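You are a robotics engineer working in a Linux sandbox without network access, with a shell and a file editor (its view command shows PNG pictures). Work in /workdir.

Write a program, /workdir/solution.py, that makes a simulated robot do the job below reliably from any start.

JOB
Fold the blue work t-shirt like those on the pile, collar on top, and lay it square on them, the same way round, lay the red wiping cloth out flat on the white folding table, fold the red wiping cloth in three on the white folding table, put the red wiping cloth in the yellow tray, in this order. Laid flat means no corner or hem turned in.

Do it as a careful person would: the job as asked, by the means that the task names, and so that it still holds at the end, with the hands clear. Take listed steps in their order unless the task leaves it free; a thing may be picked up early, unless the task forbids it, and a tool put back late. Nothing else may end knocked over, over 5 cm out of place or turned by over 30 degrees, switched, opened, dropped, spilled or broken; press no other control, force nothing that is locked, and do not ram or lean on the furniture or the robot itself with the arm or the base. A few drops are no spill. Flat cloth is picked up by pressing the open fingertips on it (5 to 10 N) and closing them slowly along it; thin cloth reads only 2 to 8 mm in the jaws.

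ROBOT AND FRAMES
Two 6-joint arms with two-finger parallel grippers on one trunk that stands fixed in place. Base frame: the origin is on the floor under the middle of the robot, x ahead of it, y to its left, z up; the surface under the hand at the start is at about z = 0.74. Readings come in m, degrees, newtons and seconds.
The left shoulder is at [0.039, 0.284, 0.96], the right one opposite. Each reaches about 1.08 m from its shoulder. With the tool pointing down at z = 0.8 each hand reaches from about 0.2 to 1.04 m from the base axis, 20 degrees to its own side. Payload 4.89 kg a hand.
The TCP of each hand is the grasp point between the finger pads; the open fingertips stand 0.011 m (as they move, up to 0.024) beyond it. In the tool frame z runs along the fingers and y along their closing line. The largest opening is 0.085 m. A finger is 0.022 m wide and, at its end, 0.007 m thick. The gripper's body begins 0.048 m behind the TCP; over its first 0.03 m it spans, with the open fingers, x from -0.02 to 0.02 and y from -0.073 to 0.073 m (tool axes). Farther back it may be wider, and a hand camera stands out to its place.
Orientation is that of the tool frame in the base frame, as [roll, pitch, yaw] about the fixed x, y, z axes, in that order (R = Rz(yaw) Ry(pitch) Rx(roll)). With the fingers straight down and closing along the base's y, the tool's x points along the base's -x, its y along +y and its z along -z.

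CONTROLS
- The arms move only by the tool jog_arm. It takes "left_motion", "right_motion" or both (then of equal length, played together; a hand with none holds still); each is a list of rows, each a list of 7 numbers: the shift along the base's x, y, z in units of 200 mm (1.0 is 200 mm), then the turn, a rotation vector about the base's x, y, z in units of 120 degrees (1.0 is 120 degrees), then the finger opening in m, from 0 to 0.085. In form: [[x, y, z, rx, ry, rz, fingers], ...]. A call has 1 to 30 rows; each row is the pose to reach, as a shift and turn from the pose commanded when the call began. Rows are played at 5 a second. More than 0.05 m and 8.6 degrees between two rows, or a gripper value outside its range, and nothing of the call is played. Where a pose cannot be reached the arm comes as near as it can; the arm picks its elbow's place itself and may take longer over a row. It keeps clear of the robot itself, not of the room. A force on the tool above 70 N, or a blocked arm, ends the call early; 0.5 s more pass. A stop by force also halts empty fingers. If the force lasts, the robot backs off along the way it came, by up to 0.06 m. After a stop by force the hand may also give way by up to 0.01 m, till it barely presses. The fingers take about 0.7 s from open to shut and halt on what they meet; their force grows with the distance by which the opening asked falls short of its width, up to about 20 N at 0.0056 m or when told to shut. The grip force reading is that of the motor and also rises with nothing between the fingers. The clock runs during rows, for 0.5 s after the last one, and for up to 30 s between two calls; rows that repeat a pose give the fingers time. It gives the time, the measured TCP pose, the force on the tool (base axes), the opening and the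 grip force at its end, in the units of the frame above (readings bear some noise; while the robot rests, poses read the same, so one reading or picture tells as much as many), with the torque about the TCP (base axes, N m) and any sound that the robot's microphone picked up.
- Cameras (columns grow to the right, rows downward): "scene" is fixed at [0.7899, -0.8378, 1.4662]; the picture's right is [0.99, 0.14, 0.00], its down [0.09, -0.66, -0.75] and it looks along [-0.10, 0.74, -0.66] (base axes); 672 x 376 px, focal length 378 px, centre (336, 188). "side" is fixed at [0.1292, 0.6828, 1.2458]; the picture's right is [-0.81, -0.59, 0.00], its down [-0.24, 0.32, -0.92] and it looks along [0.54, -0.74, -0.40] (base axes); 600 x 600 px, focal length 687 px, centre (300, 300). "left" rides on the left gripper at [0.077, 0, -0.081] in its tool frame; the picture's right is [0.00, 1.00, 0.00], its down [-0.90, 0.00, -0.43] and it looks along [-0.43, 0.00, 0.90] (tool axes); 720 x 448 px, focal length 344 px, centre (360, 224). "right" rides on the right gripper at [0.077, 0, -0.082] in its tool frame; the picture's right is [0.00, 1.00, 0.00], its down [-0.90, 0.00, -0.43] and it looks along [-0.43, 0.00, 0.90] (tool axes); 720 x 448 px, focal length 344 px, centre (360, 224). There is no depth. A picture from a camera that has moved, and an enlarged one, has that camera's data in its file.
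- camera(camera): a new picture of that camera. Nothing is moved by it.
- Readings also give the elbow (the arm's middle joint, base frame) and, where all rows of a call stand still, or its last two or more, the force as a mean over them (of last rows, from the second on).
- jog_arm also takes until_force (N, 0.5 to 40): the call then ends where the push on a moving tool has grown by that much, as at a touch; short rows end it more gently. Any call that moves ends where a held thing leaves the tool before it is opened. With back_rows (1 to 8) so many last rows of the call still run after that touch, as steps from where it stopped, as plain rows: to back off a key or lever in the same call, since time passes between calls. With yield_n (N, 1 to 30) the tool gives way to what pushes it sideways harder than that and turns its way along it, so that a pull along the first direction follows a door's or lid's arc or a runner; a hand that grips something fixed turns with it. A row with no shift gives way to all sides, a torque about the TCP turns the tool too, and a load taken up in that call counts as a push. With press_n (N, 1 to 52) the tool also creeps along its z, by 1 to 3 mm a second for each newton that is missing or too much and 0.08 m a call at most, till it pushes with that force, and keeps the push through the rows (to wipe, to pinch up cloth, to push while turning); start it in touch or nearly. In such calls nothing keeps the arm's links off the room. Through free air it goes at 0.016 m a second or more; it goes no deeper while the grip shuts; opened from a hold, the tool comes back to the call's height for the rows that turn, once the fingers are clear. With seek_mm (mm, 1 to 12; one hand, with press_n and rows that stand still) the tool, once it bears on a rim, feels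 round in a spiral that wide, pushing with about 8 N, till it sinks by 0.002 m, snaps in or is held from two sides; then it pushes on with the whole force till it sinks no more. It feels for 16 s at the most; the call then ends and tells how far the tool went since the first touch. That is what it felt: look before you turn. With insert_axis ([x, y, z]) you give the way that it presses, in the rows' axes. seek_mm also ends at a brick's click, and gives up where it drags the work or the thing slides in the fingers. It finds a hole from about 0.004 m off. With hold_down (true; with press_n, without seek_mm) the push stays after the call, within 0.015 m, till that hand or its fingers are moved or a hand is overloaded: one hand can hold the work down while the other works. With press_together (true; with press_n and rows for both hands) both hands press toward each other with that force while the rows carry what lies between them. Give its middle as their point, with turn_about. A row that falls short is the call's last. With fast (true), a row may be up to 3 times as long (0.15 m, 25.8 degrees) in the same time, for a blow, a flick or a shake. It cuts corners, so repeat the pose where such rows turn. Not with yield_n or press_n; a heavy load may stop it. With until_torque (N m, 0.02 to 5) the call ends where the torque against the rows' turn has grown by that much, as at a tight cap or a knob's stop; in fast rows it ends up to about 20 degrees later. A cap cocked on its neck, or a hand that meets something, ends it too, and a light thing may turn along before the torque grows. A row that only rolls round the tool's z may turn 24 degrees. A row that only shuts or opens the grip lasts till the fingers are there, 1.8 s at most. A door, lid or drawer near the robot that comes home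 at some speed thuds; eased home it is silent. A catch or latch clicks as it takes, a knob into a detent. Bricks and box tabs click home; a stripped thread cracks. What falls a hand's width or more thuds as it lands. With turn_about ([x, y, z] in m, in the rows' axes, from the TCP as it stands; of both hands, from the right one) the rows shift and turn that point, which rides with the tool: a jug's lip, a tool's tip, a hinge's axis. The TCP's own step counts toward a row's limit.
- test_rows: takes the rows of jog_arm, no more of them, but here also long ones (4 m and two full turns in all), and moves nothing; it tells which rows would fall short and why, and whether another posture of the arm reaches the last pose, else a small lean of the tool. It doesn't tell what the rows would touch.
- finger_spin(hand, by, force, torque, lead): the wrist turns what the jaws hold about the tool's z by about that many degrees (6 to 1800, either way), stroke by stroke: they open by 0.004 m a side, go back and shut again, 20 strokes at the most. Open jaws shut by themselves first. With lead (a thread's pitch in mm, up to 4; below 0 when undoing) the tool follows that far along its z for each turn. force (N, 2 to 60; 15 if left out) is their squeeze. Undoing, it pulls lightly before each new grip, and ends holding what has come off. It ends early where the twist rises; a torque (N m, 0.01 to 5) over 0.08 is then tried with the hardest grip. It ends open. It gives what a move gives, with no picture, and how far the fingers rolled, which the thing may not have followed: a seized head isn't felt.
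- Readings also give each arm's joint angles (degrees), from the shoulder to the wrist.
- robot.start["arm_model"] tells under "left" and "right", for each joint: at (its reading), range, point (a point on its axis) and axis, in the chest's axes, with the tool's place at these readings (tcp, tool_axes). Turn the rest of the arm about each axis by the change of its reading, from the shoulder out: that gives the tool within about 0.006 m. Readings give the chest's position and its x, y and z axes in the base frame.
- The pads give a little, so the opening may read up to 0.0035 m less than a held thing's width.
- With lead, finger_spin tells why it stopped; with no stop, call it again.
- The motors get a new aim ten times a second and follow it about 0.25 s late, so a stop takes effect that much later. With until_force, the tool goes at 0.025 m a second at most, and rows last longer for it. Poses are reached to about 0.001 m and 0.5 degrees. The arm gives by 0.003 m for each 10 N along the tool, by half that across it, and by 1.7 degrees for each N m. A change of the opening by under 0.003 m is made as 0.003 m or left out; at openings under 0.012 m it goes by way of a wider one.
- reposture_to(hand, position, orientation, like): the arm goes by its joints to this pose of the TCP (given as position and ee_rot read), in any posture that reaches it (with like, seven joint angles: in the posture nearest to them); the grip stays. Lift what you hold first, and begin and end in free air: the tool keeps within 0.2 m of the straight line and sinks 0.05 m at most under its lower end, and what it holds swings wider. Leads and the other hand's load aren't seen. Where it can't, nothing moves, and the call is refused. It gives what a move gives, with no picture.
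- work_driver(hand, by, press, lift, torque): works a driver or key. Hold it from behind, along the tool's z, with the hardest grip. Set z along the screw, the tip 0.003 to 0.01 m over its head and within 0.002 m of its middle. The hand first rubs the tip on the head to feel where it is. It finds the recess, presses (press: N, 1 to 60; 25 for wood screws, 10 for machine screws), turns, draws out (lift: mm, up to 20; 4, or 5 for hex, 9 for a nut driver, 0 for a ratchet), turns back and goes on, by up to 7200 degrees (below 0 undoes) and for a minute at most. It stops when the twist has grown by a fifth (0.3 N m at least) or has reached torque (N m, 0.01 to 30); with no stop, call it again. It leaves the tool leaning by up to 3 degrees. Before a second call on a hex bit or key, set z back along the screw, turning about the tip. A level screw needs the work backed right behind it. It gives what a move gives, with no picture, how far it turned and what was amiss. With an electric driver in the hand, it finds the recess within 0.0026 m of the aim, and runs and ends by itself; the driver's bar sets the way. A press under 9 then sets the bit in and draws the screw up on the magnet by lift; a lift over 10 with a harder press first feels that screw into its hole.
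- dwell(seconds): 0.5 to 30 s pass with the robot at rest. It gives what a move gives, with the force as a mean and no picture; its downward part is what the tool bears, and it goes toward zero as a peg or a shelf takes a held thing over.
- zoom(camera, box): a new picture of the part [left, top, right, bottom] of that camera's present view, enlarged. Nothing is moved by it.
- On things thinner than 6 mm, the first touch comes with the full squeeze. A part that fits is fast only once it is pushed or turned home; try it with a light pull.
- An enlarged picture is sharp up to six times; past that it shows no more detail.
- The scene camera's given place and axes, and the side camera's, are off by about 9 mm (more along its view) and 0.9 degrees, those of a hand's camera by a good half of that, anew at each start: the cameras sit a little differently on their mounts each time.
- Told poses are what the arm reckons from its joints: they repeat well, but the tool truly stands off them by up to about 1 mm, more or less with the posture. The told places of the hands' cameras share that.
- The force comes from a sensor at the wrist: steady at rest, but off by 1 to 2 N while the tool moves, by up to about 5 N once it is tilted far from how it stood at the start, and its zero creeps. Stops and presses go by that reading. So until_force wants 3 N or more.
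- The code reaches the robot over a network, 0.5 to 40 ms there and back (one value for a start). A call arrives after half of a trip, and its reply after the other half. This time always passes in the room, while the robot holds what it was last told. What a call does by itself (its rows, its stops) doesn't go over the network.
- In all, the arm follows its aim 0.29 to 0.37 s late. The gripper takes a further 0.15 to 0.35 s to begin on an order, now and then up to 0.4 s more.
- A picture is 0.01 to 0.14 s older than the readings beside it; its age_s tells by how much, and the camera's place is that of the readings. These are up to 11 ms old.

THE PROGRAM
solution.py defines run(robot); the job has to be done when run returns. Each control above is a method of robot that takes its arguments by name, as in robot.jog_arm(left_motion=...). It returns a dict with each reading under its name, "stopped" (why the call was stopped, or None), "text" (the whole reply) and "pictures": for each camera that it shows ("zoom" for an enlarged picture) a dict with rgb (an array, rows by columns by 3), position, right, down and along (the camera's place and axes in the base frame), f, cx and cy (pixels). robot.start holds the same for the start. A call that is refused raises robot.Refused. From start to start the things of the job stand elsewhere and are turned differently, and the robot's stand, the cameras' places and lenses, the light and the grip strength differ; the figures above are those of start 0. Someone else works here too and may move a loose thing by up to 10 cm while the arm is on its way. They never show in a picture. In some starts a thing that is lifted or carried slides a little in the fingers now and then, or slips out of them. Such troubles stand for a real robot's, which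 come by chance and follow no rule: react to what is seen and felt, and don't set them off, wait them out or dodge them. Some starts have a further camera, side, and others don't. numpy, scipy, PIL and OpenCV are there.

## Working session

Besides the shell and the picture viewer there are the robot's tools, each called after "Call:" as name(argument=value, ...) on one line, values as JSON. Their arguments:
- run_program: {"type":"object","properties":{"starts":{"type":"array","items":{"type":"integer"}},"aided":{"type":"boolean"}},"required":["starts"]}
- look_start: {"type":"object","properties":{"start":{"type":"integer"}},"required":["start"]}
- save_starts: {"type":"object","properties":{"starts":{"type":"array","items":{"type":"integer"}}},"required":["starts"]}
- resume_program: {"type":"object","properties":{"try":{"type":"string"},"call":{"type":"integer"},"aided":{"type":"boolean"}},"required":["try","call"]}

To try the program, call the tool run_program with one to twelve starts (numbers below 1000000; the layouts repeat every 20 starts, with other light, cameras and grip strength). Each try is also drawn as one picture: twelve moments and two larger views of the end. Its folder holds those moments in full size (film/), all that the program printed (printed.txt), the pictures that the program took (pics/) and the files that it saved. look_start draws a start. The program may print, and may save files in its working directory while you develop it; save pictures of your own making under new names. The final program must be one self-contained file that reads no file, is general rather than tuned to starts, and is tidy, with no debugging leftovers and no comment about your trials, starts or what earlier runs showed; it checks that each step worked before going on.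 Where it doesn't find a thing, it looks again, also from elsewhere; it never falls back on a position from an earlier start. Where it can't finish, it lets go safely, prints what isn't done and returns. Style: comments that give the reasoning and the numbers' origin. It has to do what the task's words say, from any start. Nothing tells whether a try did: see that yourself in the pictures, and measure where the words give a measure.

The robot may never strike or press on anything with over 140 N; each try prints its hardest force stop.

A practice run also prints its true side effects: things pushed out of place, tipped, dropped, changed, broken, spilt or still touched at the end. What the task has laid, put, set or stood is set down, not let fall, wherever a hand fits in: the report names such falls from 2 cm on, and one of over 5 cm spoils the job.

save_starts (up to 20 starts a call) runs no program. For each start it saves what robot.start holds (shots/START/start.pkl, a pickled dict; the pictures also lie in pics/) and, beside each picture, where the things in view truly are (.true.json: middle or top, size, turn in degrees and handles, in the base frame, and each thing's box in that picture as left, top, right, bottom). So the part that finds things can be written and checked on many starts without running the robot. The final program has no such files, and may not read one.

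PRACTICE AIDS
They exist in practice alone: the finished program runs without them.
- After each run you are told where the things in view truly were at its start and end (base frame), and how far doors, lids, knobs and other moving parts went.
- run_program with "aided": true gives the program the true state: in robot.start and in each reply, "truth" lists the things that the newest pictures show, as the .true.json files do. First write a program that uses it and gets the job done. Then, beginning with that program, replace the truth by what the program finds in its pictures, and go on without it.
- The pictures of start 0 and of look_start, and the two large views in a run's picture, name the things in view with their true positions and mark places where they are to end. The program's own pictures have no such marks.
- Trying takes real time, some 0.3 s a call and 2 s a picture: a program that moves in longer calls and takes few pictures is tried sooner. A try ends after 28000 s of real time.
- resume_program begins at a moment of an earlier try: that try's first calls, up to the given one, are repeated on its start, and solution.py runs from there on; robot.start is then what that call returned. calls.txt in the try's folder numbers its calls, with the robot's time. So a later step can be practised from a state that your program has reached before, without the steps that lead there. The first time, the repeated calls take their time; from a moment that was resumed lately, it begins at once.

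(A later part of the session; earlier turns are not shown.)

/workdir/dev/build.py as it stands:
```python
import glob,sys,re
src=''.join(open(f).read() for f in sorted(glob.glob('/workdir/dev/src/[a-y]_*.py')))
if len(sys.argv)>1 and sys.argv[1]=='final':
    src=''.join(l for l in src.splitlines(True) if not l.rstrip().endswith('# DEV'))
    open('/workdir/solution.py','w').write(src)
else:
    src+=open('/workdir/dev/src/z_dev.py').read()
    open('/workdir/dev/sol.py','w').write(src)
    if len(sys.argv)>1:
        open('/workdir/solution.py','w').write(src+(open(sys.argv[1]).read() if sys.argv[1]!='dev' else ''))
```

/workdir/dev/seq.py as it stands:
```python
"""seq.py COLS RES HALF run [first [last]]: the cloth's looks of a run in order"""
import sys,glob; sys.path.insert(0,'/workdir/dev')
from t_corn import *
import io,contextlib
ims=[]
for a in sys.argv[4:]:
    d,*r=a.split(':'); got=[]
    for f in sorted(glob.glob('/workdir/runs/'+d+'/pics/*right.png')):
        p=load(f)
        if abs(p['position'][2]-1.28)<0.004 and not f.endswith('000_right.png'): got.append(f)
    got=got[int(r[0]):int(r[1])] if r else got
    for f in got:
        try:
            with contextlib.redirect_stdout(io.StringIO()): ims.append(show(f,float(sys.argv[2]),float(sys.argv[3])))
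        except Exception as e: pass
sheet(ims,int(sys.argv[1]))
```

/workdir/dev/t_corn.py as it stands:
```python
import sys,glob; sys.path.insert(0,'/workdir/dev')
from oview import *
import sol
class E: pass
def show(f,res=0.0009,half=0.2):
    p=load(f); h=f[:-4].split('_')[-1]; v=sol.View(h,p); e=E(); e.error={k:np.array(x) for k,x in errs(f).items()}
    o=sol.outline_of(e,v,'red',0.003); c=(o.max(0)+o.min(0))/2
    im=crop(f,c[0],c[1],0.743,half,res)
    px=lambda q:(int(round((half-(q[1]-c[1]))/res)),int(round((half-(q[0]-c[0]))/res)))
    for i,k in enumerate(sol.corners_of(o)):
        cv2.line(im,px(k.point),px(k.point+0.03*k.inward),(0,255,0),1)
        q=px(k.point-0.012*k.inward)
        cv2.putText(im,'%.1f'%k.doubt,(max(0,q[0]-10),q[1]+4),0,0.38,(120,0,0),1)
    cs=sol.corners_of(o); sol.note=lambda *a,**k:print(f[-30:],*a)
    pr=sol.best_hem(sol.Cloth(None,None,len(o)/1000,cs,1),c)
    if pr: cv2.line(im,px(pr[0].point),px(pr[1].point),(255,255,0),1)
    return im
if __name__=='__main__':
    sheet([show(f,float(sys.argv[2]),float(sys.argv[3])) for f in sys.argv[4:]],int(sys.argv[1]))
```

Call:
run_program(starts=[13,14,15,16,17,18,19,20,21,22,23,32], aided=true)

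```text
start 13: the program ran to its end; ended at 234 s after 98 calls; force stops 0; side effects: none; picture: runs/067_start13/film.png
truly, at the start (base frame, m): blue work t-shirt middle [0.568, 0.11, 0.742], its own corners (two of the hem, then the upper outer ends) [[0.201, 0.359, 0.742], [0.201, -0.139, 0.742], [0.75, -0.252, 0.741], [0.75, 0.472, 0.741]], the middle of its top edge [0.882, 0.11, 0.742], 100% lying open; red wiping cloth middle [0.433, -0.26, 0.756], its own corners [[0.372, -0.206, 0.741], [0.326, -0.296, 0.741], [0.564, -0.299, 0.741], [0.429, -0.152, 0.741]], 34% lying open; white folding table top [0.555, 0.112, 0.74], turned 90.0 degrees; wiper tray top [0.774, -0.466, 0.744], turned -177.0 degrees; yellow tray middle [0.774, -0.466, 0.755], turned -177.0 degrees
truly, at the end (base frame, m): blue work t-shirt middle [0.765, 0.514, 0.782], its own corners (two of the hem, then the upper outer ends) [[0.675, 0.565, 0.742], [0.766, 0.518, 0.744], [0.857, 0.481, 0.741], [0.794, 0.622, 0.742]], the middle of its top edge [0.787, 0.578, 0.763], 14% lying open; red wiping cloth middle [0.778, -0.468, 0.747], its own corners [[0.709, -0.34, 0.745], [0.728, -0.602, 0.746], [0.836, -0.593, 0.747], [0.814, -0.332, 0.748]], 39% lying open; white folding table top [0.555, 0.112, 0.74], turned 90.0 degrees; wiper tray top [0.776, -0.467, 0.744], turned -177.0 degrees; folded blue t-shirt middle [0.379, 0.543, 0.769], turned -89.0 degrees; folded blue t-shirt middle [0.385, 0.549, 0.75], turned -92.0 degrees; yellow tray middle [0.776, -0.467, 0.755], turned -177.0 degrees
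3

start 14: the program ran to its end; ended at 1611 s after 763 calls; force stops 0; side effects: none; picture: runs/067_start14/film.png
truly, at the start (base frame, m): blue work t-shirt middle [0.718, 0.16, 0.742], its own corners (two of the hem, then the upper outer ends) [[0.351, 0.409, 0.742], [0.351, -0.089, 0.742], [0.901, -0.202, 0.741], [0.9, 0.522, 0.741]], the middle of its top edge [1.031, 0.16, 0.742], 100% lying open; red wiping cloth middle [0.583, -0.209, 0.756], its own corners [[0.522, -0.156, 0.741], [0.476, -0.246, 0.741], [0.714, -0.249, 0.741], [0.579, -0.102, 0.741]], 34% lying open; white folding table top [0.705, 0.163, 0.74], turned 90.0 degrees; wiper tray top [0.883, -0.418, 0.744], turned 87.0 degrees; yellow tray middle [0.883, -0.418, 0.755], turned 87.0 degrees; green lead middle [0.571, -0.61, 0.743]; green plug middle [0.461, -0.578, 0.747], turned 90.0 degrees; folded blue t-shirt middle [0.555, 0.613, 0.769], turned -89.0 degrees
truly, at the end (base frame, m): blue work t-shirt middle [0.824, 0.559, 0.786], its own corners (two of the hem, then the upper outer ends) [[0.783, 0.517, 0.741], [0.865, 0.612, 0.742], [0.855, 0.572, 0.741], [0.772, 0.681, 0.741]], the middle of its top edge [0.883, 0.556, 0.741], 13% lying open; red wiping cloth middle [0.5, 0.126, 0.744], its own corners [[0.636, 0.263, 0.749], [0.402, 0.248, 0.741], [0.406, -0.017, 0.741], [0.609, -0.021, 0.744]], 89% lying open; white folding table top [0.705, 0.163, 0.74], turned 90.0 degrees; wiper tray top [0.883, -0.418, 0.744], turned 87.0 degrees; folded blue t-shirt middle [0.555, 0.613, 0.769], turned -89.0 degrees; folded blue t-shirt middle [0.56, 0.619, 0.75], turned -92.0 degrees
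run:1250 | tidy_cloth:1139 | flatten_cloth:1005 Unfinished("the wiping cloth doesn't lie flat")

start 15: the program ran to its end; ended at 255 s after 116 calls; force stops 0; side effects: none; picture: runs/067_start15/film.png
truly, at the start (base frame, m): blue work t-shirt middle [0.668, 0.21, 0.742], its own corners (two of the hem, then the upper outer ends) [[0.301, 0.459, 0.742], [0.301, -0.039, 0.742], [0.851, -0.152, 0.741], [0.85, 0.572, 0.741]], the middle of its top edge [0.981, 0.21, 0.742], 100% lying open; red wiping cloth middle [0.533, -0.159, 0.756], its own corners [[0.472, -0.106, 0.741], [0.426, -0.196, 0.741], [0.664, -0.199, 0.741], [0.529, -0.052, 0.741]], 34% lying open; white folding table top [0.655, 0.213, 0.74], turned 90.0 degrees; wiper tray top [0.847, -0.373, 0.744], turned 18.0 degrees; yellow tray middle [0.847, -0.373, 0.755], turned 18.0 degrees; green lead middle [0.521, -0.56, 0.743]; green plug middle [0.411, -0.528, 0.747], turned 90.0 degrees; green plug middle [0.411, -0.592, 0.747], turned 90.0 degrees
truly, at the end (base frame, m): blue work t-shirt middle [0.829, 0.611, 0.782], its own corners (two of the hem, then the upper outer ends) [[0.761, 0.594, 0.742], [0.863, 0.693, 0.742], [0.874, 0.613, 0.741], [0.804, 0.759, 0.741]], the middle of its top edge [0.908, 0.621, 0.751], 13% lying open; red wiping cloth middle [0.845, -0.372, 0.747], its own corners [[0.749, -0.262, 0.745], [0.826, -0.513, 0.746], [0.925, -0.483, 0.752], [0.849, -0.232, 0.753]], 39% lying open; white folding table top [0.655, 0.213, 0.74], turned 90.0 degrees; wiper tray top [0.846, -0.374, 0.744], turned 18.0 degrees; folded blue t-shirt middle [0.514, 0.665, 0.769], turned -89.0 degrees; folded blue t-shirt middle [0.52, 0.671, 0.75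], turned -92.0 degrees
3

start 16: the program ran to its end; ended at 331 s after 152 calls; force stops 0; side effects: none; picture: runs/067_start16/film.png
truly, at the start (base frame, m): blue work t-shirt middle [0.618, 0.06, 0.742], its own corners (two of the hem, then the upper outer ends) [[0.251, 0.309, 0.742], [0.251, -0.189, 0.742], [0.8, -0.302, 0.741], [0.8, 0.422, 0.741]], the middle of its top edge [0.932, 0.06, 0.742], 100% lying open; red wiping cloth middle [0.482, -0.31, 0.757], its own corners [[0.422, -0.255, 0.741], [0.376, -0.346, 0.741], [0.614, -0.357, 0.773], [0.478, -0.2, 0.741]], 33% lying open; white folding table top [0.605, 0.062, 0.74], turned 90.0 degrees; wiper tray top [0.755, -0.445, 0.744], turned -90.0 degrees; yellow tray middle [0.755, -0.445, 0.755], turned -90.0 degrees; green lead middle [0.471, -0.71, 0.743]; green plug middle [0.361, -0.678, 0.747], turned 90.0 degrees
truly, at the end (base frame, m): blue work t-shirt middle [0.789, 0.467, 0.783], its own corners (two of the hem, then the upper outer ends) [[0.767, 0.432, 0.741], [0.856, 0.5, 0.742], [0.846, 0.463, 0.741], [0.752, 0.583, 0.741]], the middle of its top edge [0.897, 0.455, 0.753], 13% lying open; red wiping cloth middle [0.755, -0.438, 0.747], its own corners [[0.62, -0.477, 0.745], [0.881, -0.503, 0.746], [0.89, -0.399, 0.746], [0.641, -0.387, 0.747]], 37% lying open; white folding table top [0.605, 0.062, 0.74], turned 90.0 degrees; wiper tray top [0.754, -0.446, 0.744], turned -90.0 degrees; folded blue t-shirt middle [0.442, 0.485, 0.769], turned -91.0 degrees; folded blue t-shirt middle [0.447, 0.492, 0.75], turned -93.0 degrees; yellow tray middle [0.754, -0.446, 0.755], turned -90.0 degrees
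3

start 17: the program ran to its end; ended at 228 s after 96 calls; force stops 0; side effects: none; picture: runs/067_start17/film.png
truly, at the start (base frame, m): blue work t-shirt middle [0.668, 0.16, 0.742], its own corners (two of the hem, then the upper outer ends) [[0.301, 0.409, 0.742], [0.301, -0.089, 0.742], [0.85, -0.202, 0.741], [0.85, 0.522, 0.741]], the middle of its top edge [0.982, 0.16, 0.742], 100% lying open; red wiping cloth middle [0.532, -0.21, 0.757], its own corners [[0.472, -0.155, 0.741], [0.426, -0.246, 0.741], [0.664, -0.257, 0.773], [0.528, -0.1, 0.741]], 33% lying open; white folding table top [0.655, 0.162, 0.74], turned 90.0 degrees; wiper tray top [0.805, -0.345, 0.744], turned -90.0 degrees; yellow tray middle [0.805, -0.345, 0.755], turned -90.0 degrees
truly, at the end (base frame, m): blue work t-shirt middle [0.821, 0.555, 0.782], its own corners (two of the hem, then the upper outer ends) [[0.768, 0.513, 0.742], [0.856, 0.574, 0.749], [0.88, 0.525, 0.741], [0.759, 0.704, 0.742]], the middle of its top edge [0.896, 0.585, 0.745], 14% lying open; red wiping cloth middle [0.805, -0.343, 0.747], its own corners [[0.671, -0.402, 0.745], [0.935, -0.401, 0.746], [0.935, -0.296, 0.747], [0.675, -0.3, 0.748]], 38% lying open; white folding table top [0.655, 0.162, 0.74], turned 90.0 degrees; wiper tray top [0.804, -0.346, 0.744], turned -90.0 degrees; folded blue t-shirt middle [0.499, 0.584, 0.769], turned -87.0 degrees; folded blue t-shirt middle [0.505, 0.591, 0.75], turned -90.0 degrees
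3

start 18: the program ran to its end; ended at 343 s after 150 calls; force stops 0; side effects: none; picture: runs/067_start18/film.png
truly, at the start (base frame, m): blue work t-shirt middle [0.618, 0.16, 0.742], its own corners (two of the hem, then the upper outer ends) [[0.251, 0.409, 0.742], [0.251, -0.089, 0.742], [0.801, -0.202, 0.741], [0.8, 0.522, 0.741]], the middle of its top edge [0.931, 0.16, 0.742], 100% lying open; red wiping cloth middle [0.482, -0.21, 0.757], its own corners [[0.422, -0.155, 0.741], [0.376, -0.246, 0.741], [0.614, -0.257, 0.773], [0.478, -0.1, 0.741]], 33% lying open; white folding table top [0.605, 0.163, 0.74], turned 90.0 degrees; wiper tray top [0.755, -0.345, 0.744], turned -90.0 degrees; yellow tray middle [0.755, -0.345, 0.755], turned -90.0 degrees
truly, at the end (base frame, m): blue work t-shirt middle [0.809, 0.558, 0.778], its own corners (two of the hem, then the upper outer ends) [[0.717, 0.491, 0.753], [0.753, 0.471, 0.747], [0.814, 0.527, 0.743], [0.787, 0.69, 0.741]], the middle of its top edge [0.962, 0.602, 0.754], 25% lying open; red wiping cloth middle [0.757, -0.347, 0.747], its own corners [[0.623, -0.402, 0.745], [0.886, -0.408, 0.748], [0.885, -0.302, 0.749], [0.626, -0.304, 0.75]], 39% lying open; white folding table top [0.605, 0.163, 0.74], turned 90.0 degrees; wiper tray top [0.756, -0.347, 0.744], turned -90.0 degrees; folded blue t-shirt middle [0.448, 0.606, 0.769], turned -89.0 degrees; folded blue t-shirt middle [0.454, 0.613, 0.75], turned -91.0 degrees; yellow tray middle [0.756, -0.347, 0.755], turned -90.0 degrees
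3

start 19: the program ran to its end; ended at 647 s after 272 calls; force stops 0; side effects: none; picture: runs/067_start19/film.png
truly, at the start (base frame, m): blue work t-shirt middle [0.568, 0.11, 0.742], its own corners (two of the hem, then the upper outer ends) [[0.201, 0.359, 0.742], [0.201, -0.139, 0.742], [0.75, -0.252, 0.741], [0.75, 0.472, 0.741]], the middle of its top edge [0.882, 0.11, 0.742], 100% lying open; red wiping cloth middle [0.432, -0.26, 0.757], its own corners [[0.372, -0.205, 0.741], [0.326, -0.296, 0.741], [0.564, -0.307, 0.773], [0.428, -0.15, 0.741]], 33% lying open; white folding table top [0.555, 0.112, 0.74], turned 90.0 degrees; wiper tray top [0.705, -0.395, 0.744], turned -90.0 degrees; yellow tray middle [0.705, -0.395, 0.755], turned -90.0 degrees
truly, at the end (base frame, m): blue work t-shirt middle [0.765, 0.519, 0.783], its own corners (two of the hem, then the upper outer ends) [[0.703, 0.458, 0.742], [0.801, 0.557, 0.745], [0.794, 0.483, 0.741], [0.697, 0.637, 0.741]], the middle of its top edge [0.837, 0.499, 0.746], 12% lying open; red wiping cloth middle [0.71, -0.396, 0.756], its own corners [[0.79, -0.461, 0.76], [0.581, -0.454, 0.745], [0.582, -0.35, 0.745], [0.819, -0.35, 0.758]], 31% lying open; white folding table top [0.555, 0.112, 0.74], turned 90.0 degrees; wiper tray top [0.706, -0.396, 0.744], turned -90.0 degrees; folded blue t-shirt middle [0.376, 0.555, 0.769], turned -89.0 degrees; folded blue t-shirt middle [0.382, 0.562, 0.75], turned -92.0 degrees; yellow tray middle [0.706, -0.396, 0.755], turned -90.0 degrees
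3

start 20: the program ran to its end; ended at 254 s after 110 calls; force stops 0; side effects: none; picture: runs/067_start20/film.png
truly, at the start (base frame, m): blue work t-shirt middle [0.668, 0.21, 0.742], its own corners (two of the hem, then the upper outer ends) [[0.301, 0.459, 0.742], [0.301, -0.039, 0.742], [0.85, -0.152, 0.741], [0.85, 0.572, 0.741]], the middle of its top edge [0.982, 0.21, 0.742], 100% lying open; red wiping cloth middle [0.533, -0.16, 0.756], its own corners [[0.472, -0.106, 0.741], [0.426, -0.196, 0.741], [0.664, -0.199, 0.741], [0.529, -0.052, 0.741]], 34% lying open; white folding table top [0.655, 0.212, 0.74], turned 90.0 degrees; wiper tray top [0.839, -0.328, 0.744], turned -83.0 degrees; yellow tray middle [0.839, -0.328, 0.755], turned -83.0 degrees; folded blue t-shirt middle [0.494, 0.646, 0.769], turned -87.0 degrees
truly, at the end (base frame, m): blue work t-shirt middle [0.822, 0.615, 0.78], its own corners (two of the hem, then the upper outer ends) [[0.726, 0.655, 0.742], [0.839, 0.659, 0.741], [0.89, 0.629, 0.741], [0.776, 0.748, 0.754]], the middle of its top edge [0.892, 0.654, 0.747], 14% lying open; red wiping cloth middle [0.833, -0.327, 0.747], its own corners [[0.705, -0.397, 0.746], [0.968, -0.373, 0.746], [0.956, -0.27, 0.75], [0.704, -0.292, 0.769]], 38% lying open; white folding table top [0.655, 0.212, 0.74], turned 90.0 degrees; wiper tray top [0.833, -0.33, 0.744], turned -84.0 degrees; folded blue t-shirt middle [0.494, 0.646, 0.769], turned -87.0 degrees; folded blue t-shirt middle [0.499, 0.653, 0.75], turned -90.0 degrees
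3

start 21: the program ran to its end; ended at 403 s after 177 calls; force stops 0; side effects: none; picture: runs/067_start21/film.png
truly, at the start (base frame, m): blue work t-shirt middle [0.618, 0.11, 0.742], its own corners (two of the hem, then the upper outer ends) [[0.251, 0.359, 0.742], [0.251, -0.139, 0.742], [0.8, -0.252, 0.741], [0.8, 0.472, 0.741]], the middle of its top edge [0.932, 0.11, 0.742], 100% lying open; red wiping cloth middle [0.483, -0.26, 0.756], its own corners [[0.422, -0.206, 0.741], [0.376, -0.296, 0.741], [0.614, -0.299, 0.741], [0.479, -0.152, 0.741]], 34% lying open; white folding table top [0.605, 0.112, 0.74], turned 90.0 degrees; wiper tray top [0.688, -0.458, 0.744], turned -86.0 degrees; yellow tray middle [0.688, -0.458, 0.755], turned -86.0 degrees; green lead middle [0.471, -0.66, 0.743]; green plug middle [0.361, -0.628, 0.747], turned 90.0 degrees
truly, at the end (base frame, m): blue work t-shirt middle [0.813, 0.509, 0.781], its own corners (two of the hem, then the upper outer ends) [[0.762, 0.492, 0.741], [0.853, 0.582, 0.745], [0.852, 0.539, 0.741], [0.747, 0.631, 0.741]], the middle of its top edge [0.886, 0.524, 0.75], 13% lying open; red wiping cloth middle [0.684, -0.494, 0.751], its own corners [[0.561, -0.471, 0.745], [0.808, -0.475, 0.745], [0.812, -0.464, 0.756], [0.559, -0.452, 0.747]], 31% lying open; white folding table top [0.605, 0.112, 0.74], turned 90.0 degrees; wiper tray top [0.688, -0.459, 0.744], turned -86.0 degrees; folded blue t-shirt middle [0.45, 0.558, 0.769], turned -89.0 degrees; folded blue t-shirt middle [0.456, 0.564, 0.75], turned -92.0 degrees; yellow tray middle [0.688, -0.459, 0.755], turned -86.0 degrees
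3

start 22: the program ran to its end; ended at 2140 s after 949 calls; force stops 0; side effects: none; picture: runs/067_start22/film.png
truly, at the start (base frame, m): blue work t-shirt middle [0.618, 0.16, 0.742], its own corners (two of the hem, then the upper outer ends) [[0.251, 0.409, 0.742], [0.251, -0.089, 0.742], [0.801, -0.202, 0.741], [0.8, 0.522, 0.741]], the middle of its top edge [0.931, 0.16, 0.742], 100% lying open; red wiping cloth middle [0.482, -0.21, 0.757], its own corners [[0.422, -0.155, 0.741], [0.376, -0.246, 0.741], [0.614, -0.257, 0.773], [0.478, -0.1, 0.741]], 33% lying open; white folding table top [0.605, 0.163, 0.74], turned 90.0 degrees; wiper tray top [0.755, -0.345, 0.744], turned -90.0 degrees; yellow tray middle [0.755, -0.345, 0.755], turned -90.0 degrees
truly, at the end (base frame, m): blue work t-shirt middle [0.81, 0.547, 0.777], its own corners (two of the hem, then the upper outer ends) [[0.722, 0.476, 0.754], [0.773, 0.475, 0.744], [0.836, 0.548, 0.758], [0.783, 0.683, 0.749]], the middle of its top edge [0.952, 0.54, 0.755], 24% lying open; red wiping cloth middle [0.737, -0.355, 0.756], its own corners [[0.63, -0.303, 0.752], [0.863, -0.317, 0.756], [0.74, -0.37, 0.745], [0.639, -0.4, 0.747]], 35% lying open; white folding table top [0.605, 0.163, 0.74], turned 90.0 degrees; wiper tray top [0.755, -0.348, 0.744], turned -90.0 degrees; folded blue t-shirt middle [0.446, 0.554, 0.769], turned -87.0 degrees; folded blue t-shirt middle [0.451, 0.561, 0.75], turned -90.0 degrees; yellow tray middle [0.755, -0.348, 0.755], turned -90.0 degrees
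3

start 23: the program ran to its end; ended at 1711 s after 758 calls; force stops 0; side effects: none; picture: runs/067_start23/film.png
truly, at the start (base frame, m): blue work t-shirt middle [0.668, 0.26, 0.742], its own corners (two of the hem, then the upper outer ends) [[0.301, 0.509, 0.742], [0.301, 0.011, 0.742], [0.85, -0.102, 0.741], [0.85, 0.622, 0.741]], the middle of its top edge [0.982, 0.26, 0.742], 100% lying open; red wiping cloth middle [0.532, -0.11, 0.757], its own corners [[0.472, -0.055, 0.741], [0.426, -0.146, 0.741], [0.664, -0.157, 0.773], [0.528, 0.0, 0.741]], 33% lying open; white folding table top [0.655, 0.262, 0.74], turned 90.0 degrees; wiper tray top [0.805, -0.245, 0.744], turned -90.0 degrees; yellow tray middle [0.805, -0.245, 0.755], turned -90.0 degrees; green lead middle [0.521, -0.51, 0.743]; green plug middle [0.411, -0.478, 0.747], turned 90.0 degrees
truly, at the end (base frame, m): blue work t-shirt middle [0.821, 0.649, 0.777], its own corners (two of the hem, then the upper outer ends) [[0.719, 0.588, 0.744], [0.779, 0.558, 0.745], [0.827, 0.624, 0.757], [0.763, 0.774, 0.749]], the middle of its top edge [0.929, 0.673, 0.748], 24% lying open; red wiping cloth middle [0.589, 0.134, 0.743], its own corners [[0.486, -0.034, 0.741], [0.719, 0.034, 0.741], [0.694, 0.299, 0.741], [0.459, 0.246, 0.756]], 95% lying open; white folding table top [0.655, 0.262, 0.74], turned 90.0 degrees; wiper tray top [0.805, -0.247, 0.744], turned -90.0 degrees; folded blue t-shirt middle [0.503, 0.711, 0.769], turned -88.0 degrees; folded blue t-shirt middle [0.508, 0.717, 0.75], turned -91.0 degrees
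run:1250 | tidy_cloth:1139 | flatten_cloth:1005 Unfinished("the wiping cloth doesn't lie flat")

start 32: the program ran to its end; ended at 1582 s after 740 calls; force stops 0; side effects: none; picture: runs/067_start32/film.png
truly, at the start (base frame, m): blue work t-shirt middle [0.718, 0.21, 0.742], its own corners (two of the hem, then the upper outer ends) [[0.351, 0.459, 0.742], [0.351, -0.039, 0.742], [0.9, -0.152, 0.741], [0.9, 0.572, 0.741]], the middle of its top edge [1.032, 0.21, 0.742], 100% lying open; red wiping cloth middle [0.582, -0.16, 0.757], its own corners [[0.522, -0.105, 0.741], [0.476, -0.196, 0.741], [0.714, -0.207, 0.773], [0.578, -0.05, 0.741]], 33% lying open; white folding table top [0.705, 0.212, 0.74], turned 90.0 degrees; wiper tray top [0.855, -0.295, 0.744], turned -90.0 degrees; yellow tray middle [0.855, -0.295, 0.755], turned -90.0 degrees; green plug middle [0.461, -0.528, 0.747], turned 90.0 degrees; green lead middle [0.571, -0.56, 0.743]
truly, at the end (base frame, m): blue work t-shirt middle [0.827, 0.621, 0.781], its own corners (two of the hem, then the upper outer ends) [[0.796, 0.593, 0.742], [0.864, 0.676, 0.741], [0.867, 0.612, 0.741], [0.764, 0.751, 0.741]], the middle of its top edge [0.881, 0.636, 0.75], 12% lying open; red wiping cloth middle [0.642, -0.068, 0.743], its own corners [[0.513, 0.077, 0.751], [0.766, 0.079, 0.743], [0.77, -0.212, 0.748], [0.525, -0.197, 0.747]], 95% lying open; white folding table top [0.705, 0.212, 0.74], turned 90.0 degrees; wiper tray top [0.857, -0.304, 0.744], turned -88.0 degrees; folded blue t-shirt middle [0.539, 0.655, 0.769], turned -90.0 degrees; folded blue t-shirt middle [0.545, 0.661, 0.75], turned -93.0 degrees
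run:1250 | tidy_cloth:1139 | flatten_cloth:1005 Unfinished("the wiping cloth doesn't lie flat")
```

```bash
cd /workdir; python3 dev/cl.py runs/067_start* | sort -k2,2 | cut -c1-900
```

```text
start13 v0 246 L-18 654 S 734c1.9(14) S 740c1.7(14) S 741c1.7(13) L+18 753c1.1(6) S 753c0.9(7) 284f97 283f97 g8/8 269f96
start14 v0 249 L-19 720 S 753c3.7(24) S 757c5.7(25) S 764c3.2(28) L+18 747c3.0(29) S 764c3.3(29) S 770c3.1(30) S 768c3.2(28) L-18 723 S 762c3.1(26) S 764c3.3(29) S 758c3.3(27) F L-18 315 L-16 601 S 615 S 611 S 616 L+16 599 S 599 S 601 S 607 L-16 594 S 596 S 605 S 616 F L-15 530 S 555 S 584 L+17 633 S 659 S 666 S 667 L-17 641 S 643 S 648 S 647 L+19 620 S 622 S 649 S 649 F L+21 738c3.4(43) S 737c3.7(43) S 736c3.4(43) L-20 683 S 737c2.4(45) S 737c2.4(45) S 741c3.0(45) L+21 736c3.0(43) S 735c2.7(43) S 736c2.6(43) S 737c2.5(43) F L+20 559 S 558 S 559 L-21 724 S 727c3.4(43) S 726c3.4(43) S 725 L+20 690 S 690 S 714 S 727c5.0(40) L-21 671 S 674 S 672 S 678 F L-20 623 S 624 S 619 L+21 721 S 739c9.0(25) S 740c8.4(25) S 740c9.5(25) L+20 676 S 747c8.0(32) S 748c7.8(32) S 748c7.9(32) L+20 635 S 636 S 636 S 649 F L-20 554 S 560 S 559 L+20 692 S 694 S 686 S 685
start17 v0 244 423 439 L-17 600 S 611 S 735c1.9(73) S 758c1.5(13) 287f97 286f97 g8/7 272f97
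start18 v0 242 343 L-17 596 S 600 S 679 S 751c4.1(36) L+17 749c4.1(31) S 754c4.2(31) S 754c4.4(31) S 754c4.3(33) L-16 762c3.2(5) S 762c2.5(7) S 764c2.4(5) S 761c2.2(5) 288f96 288f96 g8/8 267f95
start23 v0 243 346 347 L-33 433 L+21 494 L-2 735c2.6(14) S 750c2.1(11) 291f96 290f96 g3/3 g4/5 g6/6 184 183 195 L+22 205f77 L+18 251f64 L-18 446 L+27 399 L-21 617 S 716 S 722 S 724 L+21 668 S 723 S 724 S 724 L-20 728c4.0(82) S 732c4.1(78) S 717 S 736c4.6(81) F L-21 571 S 571 S 563 L+20 655 S 727c7.3(35) S 732c7.0(34) S 735c7.2(34) L-20 711 S 722 S 717 S 728c3.7(68) L+20 684 S 736c5.5(45) S 736c4.0(32) S 738c5.1(42) F L+20 549 S 556 S 561 L-20 702 S 702 S 715 S 726c5.2(44) L+20 707 S 736c5.7(28) S 730c5.8(26) S 732c6.2(28) L-20 654 S 659 S 650 S 661 F L-2 608 S 616 S 614 L+21 743c3.7(20) S 741c4.9(34) S 748c3.8(21) S 746c6.7(21) L-20 724 S 748c4.0(22) S 718 S 742c3.8(32) L+20 738c3.6(25) S 737c3.9(27) S 721 S 720 F L+20 575 S 591 S 597 L-20 712 S 733c3.7(31) S 721 S 721 L+19 707 S 723 S 716 S 716 L-19 731c4.0(30) S 733c3.5(31) S 715 S 726c3.2(32)
start32 v0 242 338 L+24 427 L-21 747c1.5(6) S 752c1.4(5) 282f86 L+20 267f74 L-23 231f68 268f80 L+23 437 L+18 400 L-22 566 S 566 S 572 S 572 L+20 742c5.8(30) S 744c6.1(28) S 744c6.4(27) S 745c6.4(27) L-20 664 S 732c6.4(28) S 726c6.6(30) S 720 L-20 681 S 741c6.4(27) S 734c6.9(27) S 729c6.3(30) F L+21 615 S 615 S 617 L+21 615 S 614 S 618 S 618 L+20 610 S 608 S 611 S 611 F L-21 546 S 549 S 550 L-21 498 S 635 S 619 S 592 L-21 637 S 737c7.2(23) S 737c7.3(23) S 733c-(16) L+21 690 S 690 S 691 S 690 L-21 688 S 737c6.3(26) S 732c6.6(26) S 732c6.0(27) F L-20 564 S 573 S 572 L+21 683 S 748c6.3(22) S 725 S 744c7.0(23) L+21 715 S 747c5.5(22) S 720 S 747c6.5(22) L+21 730c6.7(20) S 754c6.4(21) S 743c5.5(22) S 752c7.0(22) F L-21 660 S 672 S 671 L-21 659 S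 662 S 662 S 662 L+21 686 S 736c6.0(32) S 736c6.0(32) S 710 L+20 740c6.0(29) S 745c6.8(28) S 745c6.7(28) S 735c7.4(26)
start15 v1 247 L-19 688 S 729c4.0(16) S 735c4.0(16) S 741c3.9(14) L+18 750c2.6(6) S 754c2.8(6) S 757c2.8(6) S 756c2.2(6) 285f97 286f96 g11/8 271f96
start16 v1 241 553 L-14 723 S 738c3.1(78) S 734c3.3(92) S 742c4.0(79) L+18 744c4.8(28) S 747c3.8(28) S 747c4.5(29) S 750c4.0(27) L-17 723 S 758c2.6(12) S 758c2.3(12) S 761c2.2(11) 286f96 285f96 g8/9 263f95
start19 v1 243 508 L+24 696 S 754c1.3(12) 285f93 L+20 276f88 L-20 248f90 L+21 181 178 L+16 227f71 L+20 228f70 369 L+14 539 S 578 S 581 S 580 !slip! 541 L-16 694 S 742c3.1(36) S 739c4.7(44) S 745c3.3(25) L+17 753c2.2(26) S 747c3.0(22) S 758c2.6(20) S 757c2.3(18) 288f96 288f96 g7/5 g6/6 g6/4 222f84
start20 v1 245 L-20 672 S 724 S 746c3.4(13) S 750c3.1(12) L+18 751c2.7(13) S 753c3.1(12) S 754c3.8(13) S 755c2.4(13) 282f96 283f96 g8/8 267f96
start21 v1 246 L-19 613 S 656 S 664 S 663 L+15 685 S 709 S 709 S 717 L-17 712 S 743c3.8(50) S 754c8.4(34) S 744c3.3(59) L-17 742c4.7(41) S 745c-(41) S 761c1.8(14) S 760c1.9(13) 285f96 285f96 g8/8 !a pose was out of reach! 214f93
start22 v1 241 326 L+14 377 L-21 749c1.8(7) S 752c1.7(6) 298f91 L+21 291f66 L-32 337 216 L-14 227 226 L-14 281 L-15 323 L-17 361 L-19 520 S 642 S 653 S 653 L+20 726c4.9(28) S 734c3.1(27) S 743c2.2(24) S 742c3.0(26) L-21 683 S 734c4.2(34) S 733c4.3(32) S 736c4.3(33) L+21 656 S 740c2.0(14) S 735c2.2(12) S 736c2.1(12) F L+20 621 S 618 S 620 L-21 707 S 743c2.3(10) S 741c1.8(9) S 737c2.3(11) L+21 732c2.4(18) S 741c2.3(17) 262f90 L-21 307 L+21 278f85 L-20 411 L+23 355 L+27 355 412 L+21 606 S 711 S 705 S 712 L+20 739c2.8(23) S 744c3.2(22) S 736c2.5(24) S 738c3.1(21) L-21 726c1.8(27) S 743c2.0(11) S 737c2.3(14) S 737c1.8(13) L+20 740c1.9(10) S 750c1.9(8) 247f93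 246f92 g9/7 g9/7 g6/13 191 171 102 L+14 187 !slip! 205f67 244 L-14 289 L-21 268f61 L+17 563 S 613 S 606 S 629 L-16 579 S 625 S 617 S 623 L+16 617 S 627 S 621 S 621 F L+15 533 S 551 S 553 L-17 696 S 745c4.3(34) S 749c4.4(33) S 750c4.6(33) 
```

```bash
cd /workdir; python3 dev/build.py; python3 dev/seq.py 8 0.0019 0.2 067_start14:2:10 067_start14:11:19 067_start32:6:14 067_start32:22:30 067_start23:7:15 067_start19:3:11
```

```text
(no output)
```

View /workdir/dev/m.png

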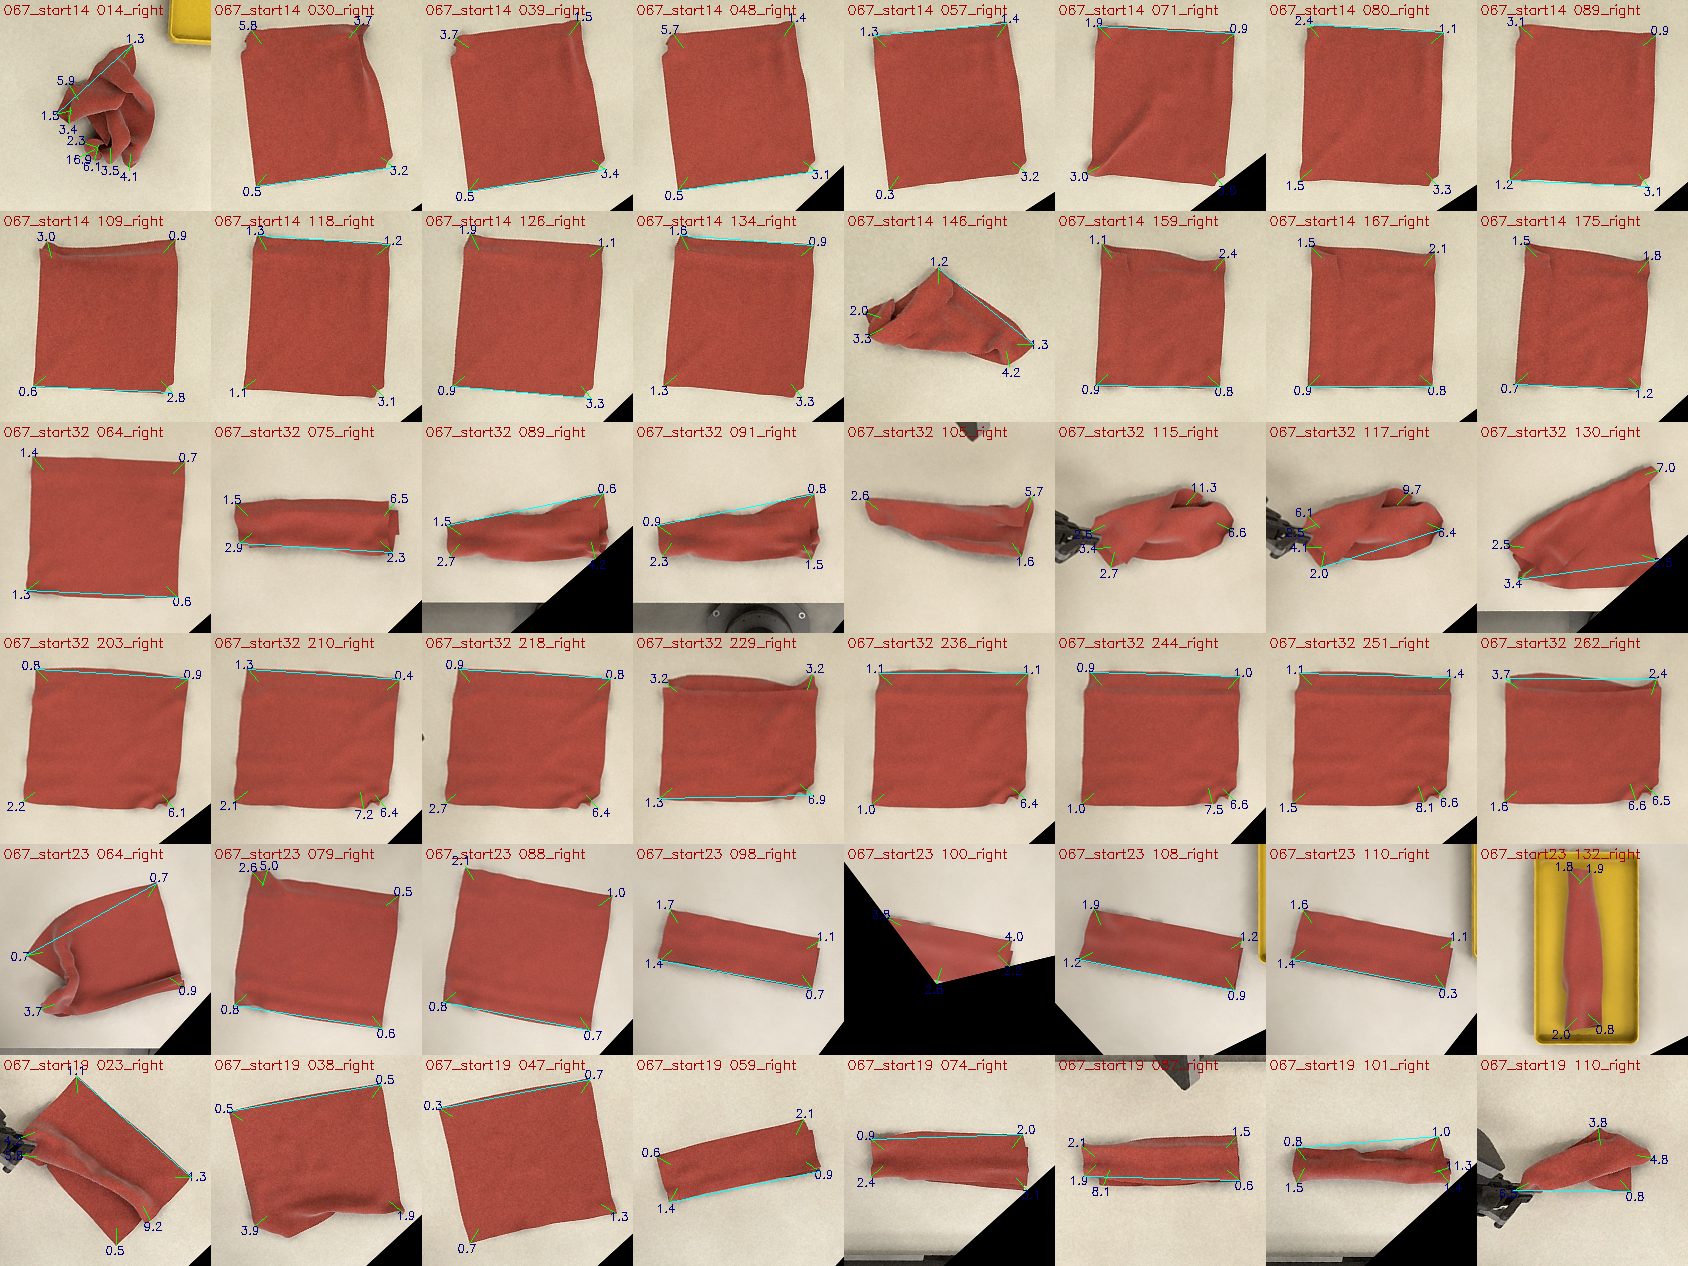

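```bash
cd /workdir; grep -B9 -A2 "out of reach" runs/067_start21/log.txt | grep -v TRUTH | cut -c1-220; python3 - <<'E'
import glob,re
for d in sorted(glob.glob('/workdir/runs/0[4-6]*')):
    try: L=[l for l in open(d+'/log.txt') if l.startswith(('cloth','gaps'))]
    except: continue
    out=[]
    for a,b in zip(L,L[1:]):
        if a.startswith('cloth') and b.startswith('gaps'):
            m=re.match(r'cloth \[\s*(\S+)\s+(\S+)\s*\] area (\S+) box (\S+) (\S+) (\S+) fill (\S+)',a)
            if m: out.append('%.3fx%.3f f%.2f %s'%(float(m[5]),float(m[6]),float(m[7]),b[5:].strip()))
    if out: print(d[14:],*out,sep=' | ')
E
```

```text
tray [ 0.681 -0.299] 3.75 0.348 0.189
347.9 real   2 rows 10 r [0.456 0.003 1.157] err 0.001 F [0.4, 0.7, -0.6] gap 0.0853   
cloth [ 0.427 -0.029] area 0.0285 box 0.5 0.111 0.268 fill 0.963 shade 0.83 corners 0.9 1.0 1.8 2.3
352.8 real   4 rows 20 l [0.458 0.066 0.771] err 0.001 F [-0.1, 1.1, 0.6] gap 0.0645 r [ 0.46  -0.122  0.77 ] err 0.001 F [-0.1, -0.1, -0.1] gap 0.0653   
353.9 real   1 rows  2 l [0.457 0.065 0.741] err 0.000 F [-0.2, 1.0, 0.6] gap 0.0645 r [ 0.459 -0.122  0.741] err 0.001 F [-0.1, -0.2, 0.3] gap 0.0653   
360.7 real  39 rows  3 l [0.458 0.065 0.742] err 0.001 F [0.5, -1.1, 6.8] gap 0.0081 r [ 0.46  -0.122  0.742] err 0.001 F [0.4, 0.8, 7.1] gap 0.0083 {'press_n': 7, 'insert_axis': [0, 0, -1]}  
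gaps 0.008 0.008
366.7 real  34 rows 27 l [ 0.58  -0.344  0.903] err 0.023 F [9.2, 0.7, 0.3] gap 0.0073 r [ 0.775 -0.353  0.903] err 0.005 F [-10.1, 1.1, -0.8] gap 0.0075   
trouble a pose was out of reach
373.3 real  24 rows  4 l [ 0.58  -0.345  0.758] err 0.003 F [9.7, 0.0, 4.3] gap 0.0073 r [ 0.776 -0.353  0.757] err 0.002 F [-10.4, 0.4, 2.9] gap 0.0075 {'until_force': 6}  
376.6 real  10 rows  4 l [ 0.582 -0.345  0.76 ] err 0.003 F [-0.1, 1.0, 0.0] gap 0.0400 r [ 0.775 -0.353  0.758] err 0.001 F [0.0, 0.4, -0.5] gap 0.0403 {'until_force': 40}  
053_start15 | 0.109x0.282 f0.93 0.008 0.014
053_start8 | 0.112x0.267 f0.96 0.008 0.008
053_start9 | 0.111x0.268 f0.97 0.007 0.008
057_start106 | 0.100x0.297 f0.96 0.002 0.013
057_start110 | 0.097x0.270 f0.96 0.01 0.006
057_start112 | 0.099x0.297 f0.95 0.007 0.009
057_start113 | 0.111x0.265 f0.95 0.007 0.004
057_start114 | 0.110x0.268 f0.96 0.008 0.008
067_start13 | 0.110x0.266 f0.97 0.008 0.008
067_start15 | 0.111x0.268 f0.96 0.011 0.008
067_start16 | 0.111x0.268 f0.95 0.008 0.009
067_start17 | 0.110x0.268 f0.97 0.008 0.007
067_start18 | 0.111x0.269 f0.96 0.008 0.008
067_start19 | 0.112x0.269 f0.96 0.007 0.005
067_start20 | 0.110x0.268 f0.96 0.008 0.008
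067_start21 | 0.111x0.268 f0.96 0.008 0.008
067_start22 | 0.087x0.306 f0.92 0.009 0.007 | 0.110x0.267 f0.96 0.002 0.008
067_start23 | 0.101x0.299 f0.96 0.003 0.003
```

```bash
cd /workdir; grep "TRUTH red" runs/067_start14/log.txt | head -12 | sed 's/.*own_corners//; s/corners.*top_z/top_z/'; python3 - <<'E'
import cv2,numpy as np,glob
ims=[]
for f in ['067_start14/pics/039','067_start14/pics/089','067_start14/pics/134','067_start32/pics/210','066_start8/pics/140','066_start3/pics/088']:
    im=cv2.imread('/workdir/runs/'+f+'_right.png'); b,g,r=[im[...,k].astype(int) for k in range(3)]
    m=(r>1.6*g)&(r>80); ys,xs=np.nonzero(m); cx,cy=int(np.median(xs)),int(np.median(ys))
    c=cv2.copyMakeBorder(im,200,200,200,200,cv2.BORDER_CONSTANT)[cy+55:cy+345,cx+55:cx+345]
    c=cv2.resize(c,None,fx=2,fy=2,interpolation=cv2.INTER_CUBIC); cv2.putText(c,f,(5,15),0,0.5,(255,0,0)); ims.append(c)
cv2.imwrite('/workdir/dev/m.png',np.vstack([np.hstack(ims[:3]),np.hstack(ims[3:])]))
E
```

```text
 [[0.522, -0.156, 0.741], [0.476, -0.246, 0.741], [0.714, -0.249, 0.741], [0.579, -0.102, 0.741]] top_z 0.793 lies_open 0.34
 [[0.56, 0.104, 0.741], [0.613, -0.14, 0.741], [0.865, -0.112, 0.749], [0.837, 0.127, 0.741]] top_z 0.756 lies_open 0.94
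 [[0.449, 0.091, 0.741], [0.505, -0.153, 0.741], [0.775, -0.121, 0.743], [0.729, 0.12, 0.741]] top_z 0.752 lies_open 0.98
 [[0.437, 0.179, 0.741], [0.49, -0.066, 0.741], [0.759, -0.041, 0.742], [0.716, 0.203, 0.741]] top_z 0.751 lies_open 0.99
 [[0.455, 0.066, 0.741], [0.503, -0.18, 0.741], [0.774, -0.158, 0.742], [0.742, 0.094, 0.748]] top_z 0.75 lies_open 0.99
 [[0.425, 0.143, 0.742], [0.42, -0.1, 0.741], [0.696, -0.137, 0.741], [0.701, 0.121, 0.75]] top_z 0.753 lies_open 0.97
 [[0.527, 0.13, 0.741], [0.535, -0.115, 0.741], [0.811, -0.144, 0.741], [0.815, 0.115, 0.747]] top_z 0.752 lies_open 0.99
 [[0.531, 0.239, 0.741], [0.538, -0.008, 0.741], [0.812, -0.038, 0.741], [0.819, 0.219, 0.75]] top_z 0.752 lies_open 1.0
 [[0.527, 0.131, 0.741], [0.531, -0.116, 0.741], [0.806, -0.148, 0.741], [0.816, 0.11, 0.748]] top_z 0.749 lies_open 0.99
 [[0.596, 0.161, 0.741], [0.6, -0.087, 0.741], [0.877, -0.111, 0.741], [0.871, 0.135, 0.743]] top_z 0.758 lies_open 0.94
 [[0.484, 0.166, 0.741], [0.486, -0.083, 0.741], [0.762, -0.115, 0.741], [0.776, 0.139, 0.743]] top_z 0.751 lies_open 0.99
 [[0.492, 0.285, 0.741], [0.489, 0.037, 0.741], [0.761, -0.004, 0.741], [0.783, 0.251, 0.742]] top_z 0.752 lies_open 1.0
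```

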